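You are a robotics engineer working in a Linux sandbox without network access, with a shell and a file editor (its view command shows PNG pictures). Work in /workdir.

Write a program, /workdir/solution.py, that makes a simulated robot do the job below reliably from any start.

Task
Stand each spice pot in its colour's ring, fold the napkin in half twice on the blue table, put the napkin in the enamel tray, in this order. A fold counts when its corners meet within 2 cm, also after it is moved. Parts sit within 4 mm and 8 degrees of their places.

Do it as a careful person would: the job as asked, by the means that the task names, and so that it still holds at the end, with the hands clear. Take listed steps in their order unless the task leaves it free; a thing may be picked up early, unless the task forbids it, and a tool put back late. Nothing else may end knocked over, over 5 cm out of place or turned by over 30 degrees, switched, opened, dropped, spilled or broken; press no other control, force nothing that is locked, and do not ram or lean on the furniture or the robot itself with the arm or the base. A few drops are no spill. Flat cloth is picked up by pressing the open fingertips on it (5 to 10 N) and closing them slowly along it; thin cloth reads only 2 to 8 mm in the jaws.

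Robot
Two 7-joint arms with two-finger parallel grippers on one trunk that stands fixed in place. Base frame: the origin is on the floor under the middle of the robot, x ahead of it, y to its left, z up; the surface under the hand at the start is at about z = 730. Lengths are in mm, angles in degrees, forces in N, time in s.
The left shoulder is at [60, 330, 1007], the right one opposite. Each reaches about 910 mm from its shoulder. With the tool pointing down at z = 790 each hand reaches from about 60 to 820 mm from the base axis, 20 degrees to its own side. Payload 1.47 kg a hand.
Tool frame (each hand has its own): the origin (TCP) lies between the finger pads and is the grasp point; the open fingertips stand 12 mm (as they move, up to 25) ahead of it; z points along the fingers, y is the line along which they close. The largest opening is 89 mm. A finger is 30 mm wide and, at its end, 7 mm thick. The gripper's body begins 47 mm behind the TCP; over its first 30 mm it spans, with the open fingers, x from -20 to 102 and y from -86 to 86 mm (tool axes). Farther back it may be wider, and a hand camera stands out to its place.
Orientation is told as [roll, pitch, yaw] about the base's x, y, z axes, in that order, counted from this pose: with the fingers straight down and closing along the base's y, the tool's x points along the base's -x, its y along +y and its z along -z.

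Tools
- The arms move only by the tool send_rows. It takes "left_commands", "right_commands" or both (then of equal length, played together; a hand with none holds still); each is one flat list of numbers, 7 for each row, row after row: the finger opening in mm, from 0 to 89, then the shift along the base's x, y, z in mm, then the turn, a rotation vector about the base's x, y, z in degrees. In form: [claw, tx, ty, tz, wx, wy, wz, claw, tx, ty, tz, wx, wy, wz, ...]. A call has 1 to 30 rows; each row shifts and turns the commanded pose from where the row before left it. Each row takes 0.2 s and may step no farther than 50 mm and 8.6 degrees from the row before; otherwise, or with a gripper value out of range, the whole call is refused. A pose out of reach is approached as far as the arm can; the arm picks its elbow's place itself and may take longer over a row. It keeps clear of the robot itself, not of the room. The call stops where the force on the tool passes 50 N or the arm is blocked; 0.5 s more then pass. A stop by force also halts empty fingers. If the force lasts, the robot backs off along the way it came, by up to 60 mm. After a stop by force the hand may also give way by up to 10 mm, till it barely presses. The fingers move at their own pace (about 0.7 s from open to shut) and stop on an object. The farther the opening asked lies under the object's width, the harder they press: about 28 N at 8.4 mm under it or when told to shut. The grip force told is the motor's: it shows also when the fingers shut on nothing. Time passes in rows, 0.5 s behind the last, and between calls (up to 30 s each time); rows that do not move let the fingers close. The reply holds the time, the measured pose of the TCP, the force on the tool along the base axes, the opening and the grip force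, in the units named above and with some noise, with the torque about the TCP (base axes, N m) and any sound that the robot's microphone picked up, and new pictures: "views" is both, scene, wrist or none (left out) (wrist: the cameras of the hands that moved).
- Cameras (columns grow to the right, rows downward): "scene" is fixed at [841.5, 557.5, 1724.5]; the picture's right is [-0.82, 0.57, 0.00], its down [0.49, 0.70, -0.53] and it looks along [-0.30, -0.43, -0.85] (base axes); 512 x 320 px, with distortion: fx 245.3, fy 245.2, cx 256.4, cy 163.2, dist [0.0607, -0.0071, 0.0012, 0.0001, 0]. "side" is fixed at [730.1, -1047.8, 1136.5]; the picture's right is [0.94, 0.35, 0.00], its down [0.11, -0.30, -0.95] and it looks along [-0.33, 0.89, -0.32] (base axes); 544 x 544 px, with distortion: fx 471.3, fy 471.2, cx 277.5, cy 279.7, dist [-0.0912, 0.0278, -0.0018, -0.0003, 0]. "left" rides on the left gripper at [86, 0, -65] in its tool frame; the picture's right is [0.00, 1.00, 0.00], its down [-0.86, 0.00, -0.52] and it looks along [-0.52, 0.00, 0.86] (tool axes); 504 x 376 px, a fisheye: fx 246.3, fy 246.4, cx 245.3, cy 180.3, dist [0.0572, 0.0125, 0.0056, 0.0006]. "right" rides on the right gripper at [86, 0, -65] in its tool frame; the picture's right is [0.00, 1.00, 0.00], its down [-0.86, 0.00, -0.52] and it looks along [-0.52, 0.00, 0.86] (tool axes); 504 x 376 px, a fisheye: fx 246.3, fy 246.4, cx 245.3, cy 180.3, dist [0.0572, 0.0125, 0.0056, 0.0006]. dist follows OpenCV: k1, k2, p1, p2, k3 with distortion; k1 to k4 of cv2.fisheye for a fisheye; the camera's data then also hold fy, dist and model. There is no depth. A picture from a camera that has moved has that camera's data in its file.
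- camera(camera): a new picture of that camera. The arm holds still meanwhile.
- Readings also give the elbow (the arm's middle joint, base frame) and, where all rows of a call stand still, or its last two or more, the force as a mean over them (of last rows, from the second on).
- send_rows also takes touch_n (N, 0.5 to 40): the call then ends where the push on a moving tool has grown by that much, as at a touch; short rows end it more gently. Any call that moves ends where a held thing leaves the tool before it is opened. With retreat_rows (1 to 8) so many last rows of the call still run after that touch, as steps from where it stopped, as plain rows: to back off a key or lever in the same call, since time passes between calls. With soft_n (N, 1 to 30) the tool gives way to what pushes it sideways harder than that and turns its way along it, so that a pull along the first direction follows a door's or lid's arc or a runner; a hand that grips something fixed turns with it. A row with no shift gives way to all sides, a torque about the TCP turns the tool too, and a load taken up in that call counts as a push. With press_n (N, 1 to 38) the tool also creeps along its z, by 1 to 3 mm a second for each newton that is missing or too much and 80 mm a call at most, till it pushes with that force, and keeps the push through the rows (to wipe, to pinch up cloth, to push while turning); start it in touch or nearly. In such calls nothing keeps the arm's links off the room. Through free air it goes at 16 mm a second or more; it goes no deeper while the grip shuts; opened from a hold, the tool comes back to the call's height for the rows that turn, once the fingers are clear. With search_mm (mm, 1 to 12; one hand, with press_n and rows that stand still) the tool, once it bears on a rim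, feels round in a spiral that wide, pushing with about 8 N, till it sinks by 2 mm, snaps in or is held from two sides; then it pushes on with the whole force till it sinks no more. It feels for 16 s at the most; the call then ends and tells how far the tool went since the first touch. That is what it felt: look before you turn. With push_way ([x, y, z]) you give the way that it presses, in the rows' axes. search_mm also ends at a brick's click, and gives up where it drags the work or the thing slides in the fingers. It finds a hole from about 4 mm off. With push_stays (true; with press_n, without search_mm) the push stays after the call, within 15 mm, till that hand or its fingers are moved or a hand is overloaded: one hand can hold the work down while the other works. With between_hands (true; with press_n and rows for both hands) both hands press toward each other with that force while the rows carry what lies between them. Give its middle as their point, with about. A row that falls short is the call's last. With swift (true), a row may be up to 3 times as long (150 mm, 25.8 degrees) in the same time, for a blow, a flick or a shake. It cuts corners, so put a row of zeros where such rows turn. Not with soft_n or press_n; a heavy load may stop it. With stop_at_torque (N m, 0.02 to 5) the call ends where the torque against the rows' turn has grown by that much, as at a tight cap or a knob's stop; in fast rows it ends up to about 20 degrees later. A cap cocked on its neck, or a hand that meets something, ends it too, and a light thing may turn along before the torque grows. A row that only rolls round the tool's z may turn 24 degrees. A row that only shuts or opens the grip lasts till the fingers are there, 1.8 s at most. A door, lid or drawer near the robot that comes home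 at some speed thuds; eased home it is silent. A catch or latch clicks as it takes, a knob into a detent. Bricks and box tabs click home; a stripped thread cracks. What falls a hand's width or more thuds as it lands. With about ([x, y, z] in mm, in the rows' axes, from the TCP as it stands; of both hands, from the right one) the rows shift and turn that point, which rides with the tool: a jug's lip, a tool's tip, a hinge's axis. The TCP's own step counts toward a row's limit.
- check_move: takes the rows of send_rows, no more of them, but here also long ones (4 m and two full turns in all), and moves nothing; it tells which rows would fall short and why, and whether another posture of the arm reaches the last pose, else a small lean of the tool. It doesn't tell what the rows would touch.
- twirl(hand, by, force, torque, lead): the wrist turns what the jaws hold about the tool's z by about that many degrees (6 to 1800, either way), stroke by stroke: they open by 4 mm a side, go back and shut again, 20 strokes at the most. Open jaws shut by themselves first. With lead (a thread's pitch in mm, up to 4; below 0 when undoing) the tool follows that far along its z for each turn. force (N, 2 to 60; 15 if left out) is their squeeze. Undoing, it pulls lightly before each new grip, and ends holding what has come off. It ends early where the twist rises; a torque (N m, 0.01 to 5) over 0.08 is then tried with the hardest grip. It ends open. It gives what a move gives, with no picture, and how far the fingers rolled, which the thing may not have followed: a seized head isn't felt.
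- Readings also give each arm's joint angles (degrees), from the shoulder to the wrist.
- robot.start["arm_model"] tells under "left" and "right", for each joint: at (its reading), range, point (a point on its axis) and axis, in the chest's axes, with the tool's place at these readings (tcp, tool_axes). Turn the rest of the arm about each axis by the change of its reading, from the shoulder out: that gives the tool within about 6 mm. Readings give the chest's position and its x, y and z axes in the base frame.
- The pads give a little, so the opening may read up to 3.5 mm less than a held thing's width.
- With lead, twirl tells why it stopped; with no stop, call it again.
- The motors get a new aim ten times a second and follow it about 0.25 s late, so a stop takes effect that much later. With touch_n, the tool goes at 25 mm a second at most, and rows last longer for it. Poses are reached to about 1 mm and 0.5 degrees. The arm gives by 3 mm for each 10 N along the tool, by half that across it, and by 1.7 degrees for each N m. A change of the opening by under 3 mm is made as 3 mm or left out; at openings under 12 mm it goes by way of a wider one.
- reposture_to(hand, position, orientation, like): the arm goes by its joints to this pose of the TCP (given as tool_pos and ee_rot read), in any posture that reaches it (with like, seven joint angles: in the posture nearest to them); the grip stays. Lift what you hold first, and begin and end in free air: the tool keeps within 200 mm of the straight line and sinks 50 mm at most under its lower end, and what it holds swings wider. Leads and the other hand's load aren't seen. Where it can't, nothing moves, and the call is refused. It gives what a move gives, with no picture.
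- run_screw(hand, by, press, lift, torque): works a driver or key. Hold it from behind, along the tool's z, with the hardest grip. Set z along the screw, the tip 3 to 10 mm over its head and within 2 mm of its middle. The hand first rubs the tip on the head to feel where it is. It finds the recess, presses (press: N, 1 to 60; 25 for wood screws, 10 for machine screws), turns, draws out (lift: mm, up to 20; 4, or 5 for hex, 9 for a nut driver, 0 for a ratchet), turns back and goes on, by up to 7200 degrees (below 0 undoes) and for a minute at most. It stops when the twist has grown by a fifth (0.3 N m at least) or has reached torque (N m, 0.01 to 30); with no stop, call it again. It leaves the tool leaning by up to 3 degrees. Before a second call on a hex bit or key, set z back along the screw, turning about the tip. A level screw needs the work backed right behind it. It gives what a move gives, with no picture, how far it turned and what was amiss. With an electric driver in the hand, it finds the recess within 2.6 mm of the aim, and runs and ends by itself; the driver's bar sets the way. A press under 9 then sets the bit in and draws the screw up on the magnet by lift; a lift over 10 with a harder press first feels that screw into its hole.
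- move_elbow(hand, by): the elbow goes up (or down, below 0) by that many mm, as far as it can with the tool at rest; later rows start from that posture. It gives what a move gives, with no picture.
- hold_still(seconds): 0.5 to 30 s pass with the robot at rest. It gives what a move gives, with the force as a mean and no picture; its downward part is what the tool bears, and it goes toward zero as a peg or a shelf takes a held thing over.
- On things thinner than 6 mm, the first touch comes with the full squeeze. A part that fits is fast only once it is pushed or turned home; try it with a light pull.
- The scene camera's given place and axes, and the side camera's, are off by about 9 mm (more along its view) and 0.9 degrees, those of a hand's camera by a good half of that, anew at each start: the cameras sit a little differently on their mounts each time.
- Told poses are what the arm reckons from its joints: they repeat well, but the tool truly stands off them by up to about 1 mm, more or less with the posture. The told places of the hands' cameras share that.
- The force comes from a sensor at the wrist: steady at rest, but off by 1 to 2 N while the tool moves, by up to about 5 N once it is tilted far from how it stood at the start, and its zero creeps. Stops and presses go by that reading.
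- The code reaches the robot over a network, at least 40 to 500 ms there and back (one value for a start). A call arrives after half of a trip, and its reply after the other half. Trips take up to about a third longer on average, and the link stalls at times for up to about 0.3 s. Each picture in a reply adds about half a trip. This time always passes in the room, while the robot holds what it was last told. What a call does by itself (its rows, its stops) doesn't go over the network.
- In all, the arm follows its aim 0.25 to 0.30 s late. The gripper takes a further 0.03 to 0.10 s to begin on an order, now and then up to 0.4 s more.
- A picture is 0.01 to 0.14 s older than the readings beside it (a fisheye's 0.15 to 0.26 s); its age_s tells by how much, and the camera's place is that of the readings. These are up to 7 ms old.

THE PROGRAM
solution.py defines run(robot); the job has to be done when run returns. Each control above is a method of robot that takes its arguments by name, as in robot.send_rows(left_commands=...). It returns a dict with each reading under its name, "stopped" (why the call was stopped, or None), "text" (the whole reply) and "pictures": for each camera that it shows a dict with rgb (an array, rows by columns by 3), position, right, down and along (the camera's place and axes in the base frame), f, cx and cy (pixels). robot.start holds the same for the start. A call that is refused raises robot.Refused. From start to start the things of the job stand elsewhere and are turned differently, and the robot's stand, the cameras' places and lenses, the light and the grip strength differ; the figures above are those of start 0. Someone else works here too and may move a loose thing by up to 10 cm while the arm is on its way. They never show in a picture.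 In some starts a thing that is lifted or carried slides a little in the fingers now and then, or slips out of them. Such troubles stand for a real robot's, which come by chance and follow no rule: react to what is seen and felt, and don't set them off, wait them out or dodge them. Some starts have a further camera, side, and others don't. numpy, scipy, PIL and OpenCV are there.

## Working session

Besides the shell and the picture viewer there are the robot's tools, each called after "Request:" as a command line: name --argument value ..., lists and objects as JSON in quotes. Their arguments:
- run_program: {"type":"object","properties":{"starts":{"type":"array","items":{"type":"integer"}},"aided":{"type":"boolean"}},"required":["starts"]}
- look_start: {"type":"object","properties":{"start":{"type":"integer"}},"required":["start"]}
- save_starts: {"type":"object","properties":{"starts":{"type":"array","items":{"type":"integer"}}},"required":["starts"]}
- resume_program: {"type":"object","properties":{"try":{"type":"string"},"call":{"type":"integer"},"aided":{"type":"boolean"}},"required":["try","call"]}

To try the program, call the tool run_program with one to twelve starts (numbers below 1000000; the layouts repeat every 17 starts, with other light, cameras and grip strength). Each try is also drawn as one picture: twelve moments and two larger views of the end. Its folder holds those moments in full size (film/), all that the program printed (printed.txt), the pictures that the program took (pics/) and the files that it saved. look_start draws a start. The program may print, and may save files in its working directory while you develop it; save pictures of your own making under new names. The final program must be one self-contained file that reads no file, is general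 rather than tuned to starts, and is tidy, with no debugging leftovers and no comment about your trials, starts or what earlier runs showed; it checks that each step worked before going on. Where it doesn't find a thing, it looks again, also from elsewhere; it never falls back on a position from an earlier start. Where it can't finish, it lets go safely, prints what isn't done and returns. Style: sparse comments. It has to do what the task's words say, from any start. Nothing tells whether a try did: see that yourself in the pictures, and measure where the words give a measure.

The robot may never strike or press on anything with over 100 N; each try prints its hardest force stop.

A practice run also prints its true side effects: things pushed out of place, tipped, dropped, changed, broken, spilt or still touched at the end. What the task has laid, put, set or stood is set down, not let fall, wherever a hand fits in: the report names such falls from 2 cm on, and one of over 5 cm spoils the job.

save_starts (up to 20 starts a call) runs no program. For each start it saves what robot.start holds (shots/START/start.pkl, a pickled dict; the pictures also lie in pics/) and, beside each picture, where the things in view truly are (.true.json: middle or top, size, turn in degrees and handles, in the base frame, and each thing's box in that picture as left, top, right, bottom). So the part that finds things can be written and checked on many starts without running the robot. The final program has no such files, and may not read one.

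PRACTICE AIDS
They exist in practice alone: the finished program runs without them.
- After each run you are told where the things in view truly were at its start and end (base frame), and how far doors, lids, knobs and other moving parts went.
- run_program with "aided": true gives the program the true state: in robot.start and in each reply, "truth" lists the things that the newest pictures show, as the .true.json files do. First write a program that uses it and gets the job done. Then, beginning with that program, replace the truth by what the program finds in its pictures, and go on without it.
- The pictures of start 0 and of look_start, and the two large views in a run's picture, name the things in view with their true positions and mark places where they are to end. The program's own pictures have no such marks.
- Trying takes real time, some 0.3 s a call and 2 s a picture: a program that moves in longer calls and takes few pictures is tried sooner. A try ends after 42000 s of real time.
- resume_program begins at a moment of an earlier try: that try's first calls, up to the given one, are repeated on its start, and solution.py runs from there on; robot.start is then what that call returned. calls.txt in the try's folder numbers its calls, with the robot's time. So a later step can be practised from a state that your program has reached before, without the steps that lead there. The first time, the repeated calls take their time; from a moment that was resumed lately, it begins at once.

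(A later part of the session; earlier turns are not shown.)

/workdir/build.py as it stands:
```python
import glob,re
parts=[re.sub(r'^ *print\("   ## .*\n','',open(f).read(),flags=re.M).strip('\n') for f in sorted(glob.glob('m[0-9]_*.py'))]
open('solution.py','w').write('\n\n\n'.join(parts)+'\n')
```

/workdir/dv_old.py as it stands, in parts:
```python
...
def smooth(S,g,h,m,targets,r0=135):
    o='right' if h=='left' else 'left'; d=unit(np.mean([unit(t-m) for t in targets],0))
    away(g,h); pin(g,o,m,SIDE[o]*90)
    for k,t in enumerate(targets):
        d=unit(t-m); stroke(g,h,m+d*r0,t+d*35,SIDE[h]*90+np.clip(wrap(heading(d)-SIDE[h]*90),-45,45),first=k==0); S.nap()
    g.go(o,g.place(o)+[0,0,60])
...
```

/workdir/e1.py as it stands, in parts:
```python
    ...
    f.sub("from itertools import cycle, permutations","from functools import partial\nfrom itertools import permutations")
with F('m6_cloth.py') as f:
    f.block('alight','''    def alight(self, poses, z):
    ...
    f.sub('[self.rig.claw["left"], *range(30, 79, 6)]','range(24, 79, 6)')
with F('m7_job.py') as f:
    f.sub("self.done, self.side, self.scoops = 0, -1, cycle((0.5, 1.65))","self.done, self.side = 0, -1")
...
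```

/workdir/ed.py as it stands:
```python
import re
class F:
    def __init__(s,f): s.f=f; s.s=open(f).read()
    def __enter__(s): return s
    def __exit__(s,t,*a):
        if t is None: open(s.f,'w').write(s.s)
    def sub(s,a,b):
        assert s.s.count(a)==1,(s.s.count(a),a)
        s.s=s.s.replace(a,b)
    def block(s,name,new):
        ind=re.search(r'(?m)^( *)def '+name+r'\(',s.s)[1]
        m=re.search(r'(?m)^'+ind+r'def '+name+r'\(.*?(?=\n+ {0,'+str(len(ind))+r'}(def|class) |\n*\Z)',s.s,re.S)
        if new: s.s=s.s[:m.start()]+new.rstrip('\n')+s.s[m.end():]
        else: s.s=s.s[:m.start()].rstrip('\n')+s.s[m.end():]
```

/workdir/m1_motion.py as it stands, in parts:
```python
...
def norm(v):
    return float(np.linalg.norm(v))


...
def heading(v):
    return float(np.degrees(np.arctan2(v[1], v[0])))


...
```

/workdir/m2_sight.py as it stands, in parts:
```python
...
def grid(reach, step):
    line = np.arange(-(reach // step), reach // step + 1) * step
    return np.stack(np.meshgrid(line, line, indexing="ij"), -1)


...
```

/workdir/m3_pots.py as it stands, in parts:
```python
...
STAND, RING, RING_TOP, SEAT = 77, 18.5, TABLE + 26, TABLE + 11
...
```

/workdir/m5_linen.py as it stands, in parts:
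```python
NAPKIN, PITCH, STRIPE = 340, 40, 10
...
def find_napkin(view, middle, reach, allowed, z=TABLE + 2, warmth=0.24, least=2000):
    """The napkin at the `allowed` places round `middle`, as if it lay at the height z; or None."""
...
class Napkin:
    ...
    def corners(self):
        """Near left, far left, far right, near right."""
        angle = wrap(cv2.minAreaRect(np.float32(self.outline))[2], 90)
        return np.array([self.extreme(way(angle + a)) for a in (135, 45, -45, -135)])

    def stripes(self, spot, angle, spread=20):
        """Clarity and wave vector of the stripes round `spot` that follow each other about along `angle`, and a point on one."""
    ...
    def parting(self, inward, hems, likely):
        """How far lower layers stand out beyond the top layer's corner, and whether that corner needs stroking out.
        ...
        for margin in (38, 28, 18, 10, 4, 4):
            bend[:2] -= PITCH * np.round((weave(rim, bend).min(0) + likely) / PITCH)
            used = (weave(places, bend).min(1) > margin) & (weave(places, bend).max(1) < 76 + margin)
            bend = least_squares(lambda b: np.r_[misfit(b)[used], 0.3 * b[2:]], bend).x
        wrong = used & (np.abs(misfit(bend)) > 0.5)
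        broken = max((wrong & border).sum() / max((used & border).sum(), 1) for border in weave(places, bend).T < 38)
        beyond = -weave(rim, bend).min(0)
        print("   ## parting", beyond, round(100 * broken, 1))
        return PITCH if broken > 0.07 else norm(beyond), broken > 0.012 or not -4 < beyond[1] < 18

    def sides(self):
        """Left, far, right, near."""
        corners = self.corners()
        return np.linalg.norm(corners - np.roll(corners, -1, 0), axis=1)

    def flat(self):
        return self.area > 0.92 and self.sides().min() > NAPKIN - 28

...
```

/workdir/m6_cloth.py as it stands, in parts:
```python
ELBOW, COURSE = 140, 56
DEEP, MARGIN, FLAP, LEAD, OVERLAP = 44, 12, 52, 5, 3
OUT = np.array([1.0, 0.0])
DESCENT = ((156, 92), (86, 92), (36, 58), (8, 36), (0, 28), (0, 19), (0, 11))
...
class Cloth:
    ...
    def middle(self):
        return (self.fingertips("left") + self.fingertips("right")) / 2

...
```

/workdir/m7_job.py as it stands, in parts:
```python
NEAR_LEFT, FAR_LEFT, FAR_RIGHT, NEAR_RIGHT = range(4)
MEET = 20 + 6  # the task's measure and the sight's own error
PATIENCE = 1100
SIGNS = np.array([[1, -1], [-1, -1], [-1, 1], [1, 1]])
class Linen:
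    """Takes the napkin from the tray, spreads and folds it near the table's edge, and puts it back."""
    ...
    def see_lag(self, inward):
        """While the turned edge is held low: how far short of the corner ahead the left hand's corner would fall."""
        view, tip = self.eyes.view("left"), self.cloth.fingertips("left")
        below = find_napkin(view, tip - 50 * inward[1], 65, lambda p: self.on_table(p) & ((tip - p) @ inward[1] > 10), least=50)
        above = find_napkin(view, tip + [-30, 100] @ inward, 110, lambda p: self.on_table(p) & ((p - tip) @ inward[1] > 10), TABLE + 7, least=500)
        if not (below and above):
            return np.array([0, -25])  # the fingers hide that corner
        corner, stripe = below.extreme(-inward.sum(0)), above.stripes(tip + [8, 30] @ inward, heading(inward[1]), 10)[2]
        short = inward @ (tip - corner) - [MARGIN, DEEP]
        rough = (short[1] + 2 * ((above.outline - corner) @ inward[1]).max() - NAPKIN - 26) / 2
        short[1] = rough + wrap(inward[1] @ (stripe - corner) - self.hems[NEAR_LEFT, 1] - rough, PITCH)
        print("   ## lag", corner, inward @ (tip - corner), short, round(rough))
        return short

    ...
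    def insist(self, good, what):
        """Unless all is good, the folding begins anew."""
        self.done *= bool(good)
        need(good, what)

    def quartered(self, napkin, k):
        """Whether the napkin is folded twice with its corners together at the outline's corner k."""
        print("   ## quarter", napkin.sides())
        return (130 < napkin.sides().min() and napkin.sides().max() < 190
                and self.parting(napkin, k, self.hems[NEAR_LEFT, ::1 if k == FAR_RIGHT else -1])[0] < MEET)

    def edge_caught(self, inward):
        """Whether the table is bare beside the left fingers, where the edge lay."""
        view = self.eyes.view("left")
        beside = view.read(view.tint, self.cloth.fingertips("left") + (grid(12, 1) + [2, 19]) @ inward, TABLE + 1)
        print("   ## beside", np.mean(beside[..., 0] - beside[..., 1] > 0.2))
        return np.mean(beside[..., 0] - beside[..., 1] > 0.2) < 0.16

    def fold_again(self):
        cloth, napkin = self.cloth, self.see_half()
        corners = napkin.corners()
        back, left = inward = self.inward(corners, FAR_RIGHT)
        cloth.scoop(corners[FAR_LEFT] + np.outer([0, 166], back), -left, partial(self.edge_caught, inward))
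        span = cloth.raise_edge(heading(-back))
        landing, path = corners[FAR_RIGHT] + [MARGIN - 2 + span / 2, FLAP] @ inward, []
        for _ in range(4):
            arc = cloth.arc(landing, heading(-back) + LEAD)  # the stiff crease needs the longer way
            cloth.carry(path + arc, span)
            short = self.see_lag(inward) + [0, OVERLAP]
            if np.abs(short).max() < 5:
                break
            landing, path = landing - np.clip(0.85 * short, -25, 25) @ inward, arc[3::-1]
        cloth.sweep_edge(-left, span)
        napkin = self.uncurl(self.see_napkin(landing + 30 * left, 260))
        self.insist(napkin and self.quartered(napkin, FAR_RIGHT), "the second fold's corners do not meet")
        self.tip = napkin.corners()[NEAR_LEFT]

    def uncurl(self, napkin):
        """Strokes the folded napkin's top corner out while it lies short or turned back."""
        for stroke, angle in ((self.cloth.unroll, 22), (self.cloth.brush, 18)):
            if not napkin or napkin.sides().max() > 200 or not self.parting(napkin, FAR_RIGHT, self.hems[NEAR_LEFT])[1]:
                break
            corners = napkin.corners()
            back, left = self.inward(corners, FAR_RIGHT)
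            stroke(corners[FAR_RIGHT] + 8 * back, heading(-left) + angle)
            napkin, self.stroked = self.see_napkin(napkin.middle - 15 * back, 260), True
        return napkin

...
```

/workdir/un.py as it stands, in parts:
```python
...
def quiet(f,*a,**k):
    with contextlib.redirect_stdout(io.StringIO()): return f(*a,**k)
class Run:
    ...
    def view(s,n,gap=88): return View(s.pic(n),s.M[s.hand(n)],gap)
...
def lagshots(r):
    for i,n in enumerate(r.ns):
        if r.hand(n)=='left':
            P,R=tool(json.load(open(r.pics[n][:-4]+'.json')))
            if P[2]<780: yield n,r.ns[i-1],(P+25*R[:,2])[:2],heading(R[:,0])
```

```bash
cd /workdir && mkdir -p bak169 && cp m[0-9]_*.py bak169/ && python3 - <<'E'
from ed import F
with F('m6_cloth.py') as f:
    f.sub('DEEP, MARGIN, FLAP, LEAD, OVERLAP = 44, 12, 52, 5, 3\n','DEEP, MARGIN, FLAP, LEAD = 44, 12, 52, 5\nCREEP = np.array([-5, 4])  # of the turned layers toward the robot and the crease, as they are stroked and dragged\n')
with F('m5_linen.py') as f:
    f.sub('broken > 0.012 or not -4 < beyond[1] < 18','broken > 0.02 or not -6 < beyond[1] < 20')
    f.sub('''    def flat(self):
''','''    def smooth(self):
        """Whether the checks run unbroken through the middle."""
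        return all(self.stripes(self.middle, heading(side), 16)[0] > 0.3 for side in np.diff(self.corners()[1:], axis=0))

    def flat(self):
''')
with F('m7_job.py') as f:
    f.sub('MEET = 20 + 6','MEET = 20 + 3')
    f.sub('(grid(12, 1) + [2, 19])','(grid(18, 1) + [14, 25])')
    f.sub('> 0.2) < 0.16','> 0.2) < 0.04')
    f.sub('[MARGIN - 2 + span / 2, FLAP]','[MARGIN + 3 + span / 2, FLAP]')
    f.sub('self.see_lag(inward) + [0, OVERLAP]\n            if np.abs(short).max() < 5:','self.see_lag(inward) + CREEP\n            if np.abs(short).max() < 4:')
    f.sub('return np.array([0, -25])  #','return [0, -22] - CREEP  #')
    f.sub('self.insist(napkin and self.quartered(napkin, FAR_RIGHT),','self.insist(napkin and self.quartered(napkin, FAR_RIGHT) and napkin.smooth(),')
    f.sub('''            if not napkin or napkin.sides().max() > 200 or not self.parting(napkin, FAR_RIGHT, self.hems[NEAR_LEFT])[1]:
                break
''','''            if not napkin or napkin.sides().max() > 200:
                break
            if napkin.smooth() and not self.parting(napkin, FAR_RIGHT, self.hems[NEAR_LEFT])[1]:
                break
''')
    f.sub('''        return (130 < napkin.sides().min() and napkin.sides().max() < 190
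                and self.parting(napkin, k, self.hems[NEAR_LEFT, ::1 if k == FAR_RIGHT else -1])[0] < MEET)
''','''        sides, hems = napkin.sides(), self.hems[NEAR_LEFT, ::1 if k == FAR_RIGHT else -1]
        overhang = max(sides[k] + 4 - NAPKIN / 2, 0)
        return 130 < sides.min() and sides.max() < 195 and np.hypot(self.parting(napkin, k, hems)[0], overhang) < MEET
''')
E
grep -n "OVERLAP\|CREEP" m[0-9]_*.py; cat > t67.py <<'E'
from un import *
for k in sys.argv[1:]:
    r=quiet(Run,k); ls=list(lagshots(r)); L=Linen(None,None,r.M['stand']); L.hems=10+5*SIGNS*SIGNS[0]
    lasts=[l for l,m in zip(ls,ls[1:]+[None]) if m is None or m[0]-l[0]>14]
    for last in lasts:
        n=r.ns[r.ns.index(last[0])+1]
        ok=lambda p:(np.linalg.norm(p-L.stand,axis=-1)>STAND+8)
        nap=find_napkin(r.view(n),last[2]+[-60,40],170,ok)
        if nap: print(k,n,nap.smooth(),quiet(L.quartered,nap,FAR_RIGHT),quiet(L.parting,nap,FAR_RIGHT,L.hems[0])[1])
E
python3 t67.py $(for s in $(seq 2012 2023); do echo 146_start$s; done) $(for s in $(seq 2024 2035); do echo 169_start$s; done)
```

```text
m6_cloth.py:3:CREEP = np.array([-5, 4])  # of the turned layers toward the robot and the crease, as they are stroked and dragged
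m7_job.py:196:            return [0, -22] - CREEP  # the fingers hide that corner
m7_job.py:270:            short = self.see_lag(inward) + CREEP
146_start2012 351 False False True
146_start2013 364 True True False
146_start2014 492 True True False
146_start2015 379 True True True
146_start2016 359 True True False
146_start2017 361 True True False
146_start2018 444 True False True
146_start2018 606 False True False
146_start2019 347 True True False
146_start2020 421 True True False
146_start2021 529 True True False
146_start2022 423 True True False
146_start2023 383 True True True
169_start2024 528 True True False
169_start2025 406 True True False
169_start2026 488 False True False
169_start2027 379 True True False
169_start2028 358 True True False
169_start2029 351 True True False
169_start2030 381 True True False
169_start2031 342 True True False
169_start2032 587 True True False
169_start2033 447 True True False
169_start2034 357 True True False
169_start2035 433 True True False
```

```bash
cd /workdir && cat runs/169_start2032/printed.txt; awk 'NR>1{d=$2-p} {p=$2; print $0, d}' runs/169_start2032/calls.txt | grep -v -E "send_rows [0-9.]*$|camera [0-9.]*$|reposture_to [0-9.]*$" | head; ls runs/169_start2032/film; sed -n '/^class Rig/,$p' m1_motion.py
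```

```text
Trouble: a pot was lost on its way
Trouble: a pinch caught no cloth
Trouble: the napkin does not lie flat
Done.
00_0s.png
01_37s.png
02_77s.png
03_142s.png
04_205s.png
05_286s.png
06_398s.png
07_556s.png
08_728s.png
09_898s.png
10_1055s.png
11_1221s.png
class Rig:
    def __init__(self, robot):
        self.robot, self.state = robot, robot.start
        self.arm = {h: Arm(robot.start["arm_model"][h], robot.start) for h in HANDS}
        self.claw = {h: OPEN if self.gap(h) > 80 else self.gap(h) * (self.gap(h) > 15) for h in HANDS}

    def place(self, hand):
        return np.array(self.state[hand + "_tool_pos"], float)

    def axes(self, hand):
        return Rotation.from_euler("xyz", self.state[hand + "_ee_rot"], degrees=True).as_matrix() @ DOWN

    def gap(self, hand):
        return self.state[hand + "_finger_gap"]

    def force(self, hand):
        return np.array(self.state[hand + "_contact_force"], float)

    def joints(self, hand):
        return np.array(self.state[hand + "_joint angles"], float)

    def rows(self, rows, **options):
        """Plays rows; tells whether they all ran."""
        for hand, table in rows.items():
            table = np.array(table, float).reshape(-1, 7)
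            self.claw[hand] = table[-1, 0]
            options[hand + "_commands"] = table.ravel().tolist()
        self.state = self.robot.send_rows(**options)
        return not self.state["stopped"] and "out of reach" not in self.state["text"]

    def move(self, paths, step=45, **options):
        """Each hand runs through its list of (place, axes, opening); what is left out stays."""
        now = {h: (self.place(h), self.axes(h), self.claw[h]) for h in paths}
        rows = {h: [] for h in paths}
        for goals in zip(*paths.values()):
            legs = {}
            for hand, goal in zip(paths, goals):
                goal = [a if b is None else b for a, b in zip(now[hand], [*goal, None, None])]
                spin = Rotation.from_matrix(goal[1] @ now[hand][1].T).as_rotvec(degrees=True)
                legs[hand] = np.r_[np.asarray(goal[0], float) - now[hand][0], spin]
                now[hand] = goal
            n = int(np.ceil(max(max(norm(d[:3]) / step, norm(d[3:]) / 8, 1) for d in legs.values())))
            for hand, leg in legs.items():
                rows[hand] += [[now[hand][2], *(leg / n)]] * n
        count = len(next(iter(rows.values())))
        return all(self.rows({h: r[k:k + 30] for h, r in rows.items()}, **options) for k in range(0, count, 30))

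    def go(self, hand, place=None, axes=None, opening=None, **options):
        return self.move({hand: [(place, axes, opening)]}, **options)

    def grip(self, hands, opening, **options):
        return self.rows({h: [[opening, 0, 0, 0, 0, 0, 0]] * 2 for h in hands}, **options)

    def swing(self, hand, place, axes, **manner):
        """Through free air to a pose, with the elbow up and the wrist unwound."""
        place = np.asarray(place, float)
        q = self.arm[hand].posture(place, axes, **manner)
        if q is None:
            return False
        q[6] = np.clip(q[6], -172, 172)
        rot = Rotation.from_matrix(axes @ DOWN).as_euler("xyz", degrees=True)
        try:
            self.state = self.robot.reposture_to(
                hand=hand, position=place.tolist(), orientation=rot.tolist(), like=q.tolist())
        except self.robot.Refused:
            return False
        return not self.state["stopped"] and norm(self.place(hand) - place) < 8

    def fly(self, hand, place, axes):
        """Up, over and down to a pose."""
        for z in (HIGH, HIGH + 130):
            self.rise([hand], z)
            if self.swing(hand, at(place, max(place[2], HIGH)), axes):
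                return place[2] >= HIGH or self.go(hand, place)
        return False

    def flies(self, hand, place, axes):
        return all(self.arm[hand].reaches(at(place, z), axes) for z in {max(place[2], HIGH), place[2]})

    def bearing(self, hand, xy):
        return heading(xy[:2] - self.arm[hand].shoulder[:2])

    def reaching(self, hand, xy, z, angle, opening=0):
        """Like tips, but leaning where the upright tool would be too far from the shoulder or too near."""
        out = xy - self.arm[hand].shoulder[:2]
        upright = np.clip(norm(out), 190, np.interp(z, [735, 875, 1035, 1100], [705, 690, 640, 605]))
        return tips(xy, z, angle, opening, np.clip((norm(out) - upright) / 3.3, -20, 40), heading(out))

    def rise(self, hands, z=880):
        low = [h for h in hands if self.place(h)[2] < z - 5]
        return not low or self.move({h: [(at(self.place(h), z),)] for h in low})

    def rest(self, hand):
        """Out of the other hand's way."""
        goal = np.array([330, SIDE[hand] * 400, 1000.0])
        if norm(self.place(hand) - goal) > 30:
            self.rise([hand])
            if not self.swing(hand, goal, facing(SIDE[hand] * 90)):
                self.go(hand, goal)
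```

```bash
cd /workdir && python3 - <<'E'
from ed import F
with F('m6_cloth.py') as f:
    f.sub('# of the turned layers toward the robot and the crease, as they are stroked and dragged','# stroked and dragged, the turned layers creep outward and toward the crease')
with F('m1_motion.py') as f:
    f.sub('''        self.state = self.robot.send_rows(**options)
''','''        self.state = self.robot.send_rows(**options)
        if self.state["stopped"] and "touch_n" not in options:
            print(f"Stopped at {self.state['t']:.0f} s:", self.state["stopped"])
''')
E
python3 build.py && python3 -m py_compile solution.py && cp solution.py sol_170.py && python3 -m pyflakes solution.py 2>&1 | head
```

```text
python3.13: No module named pyflakes
```

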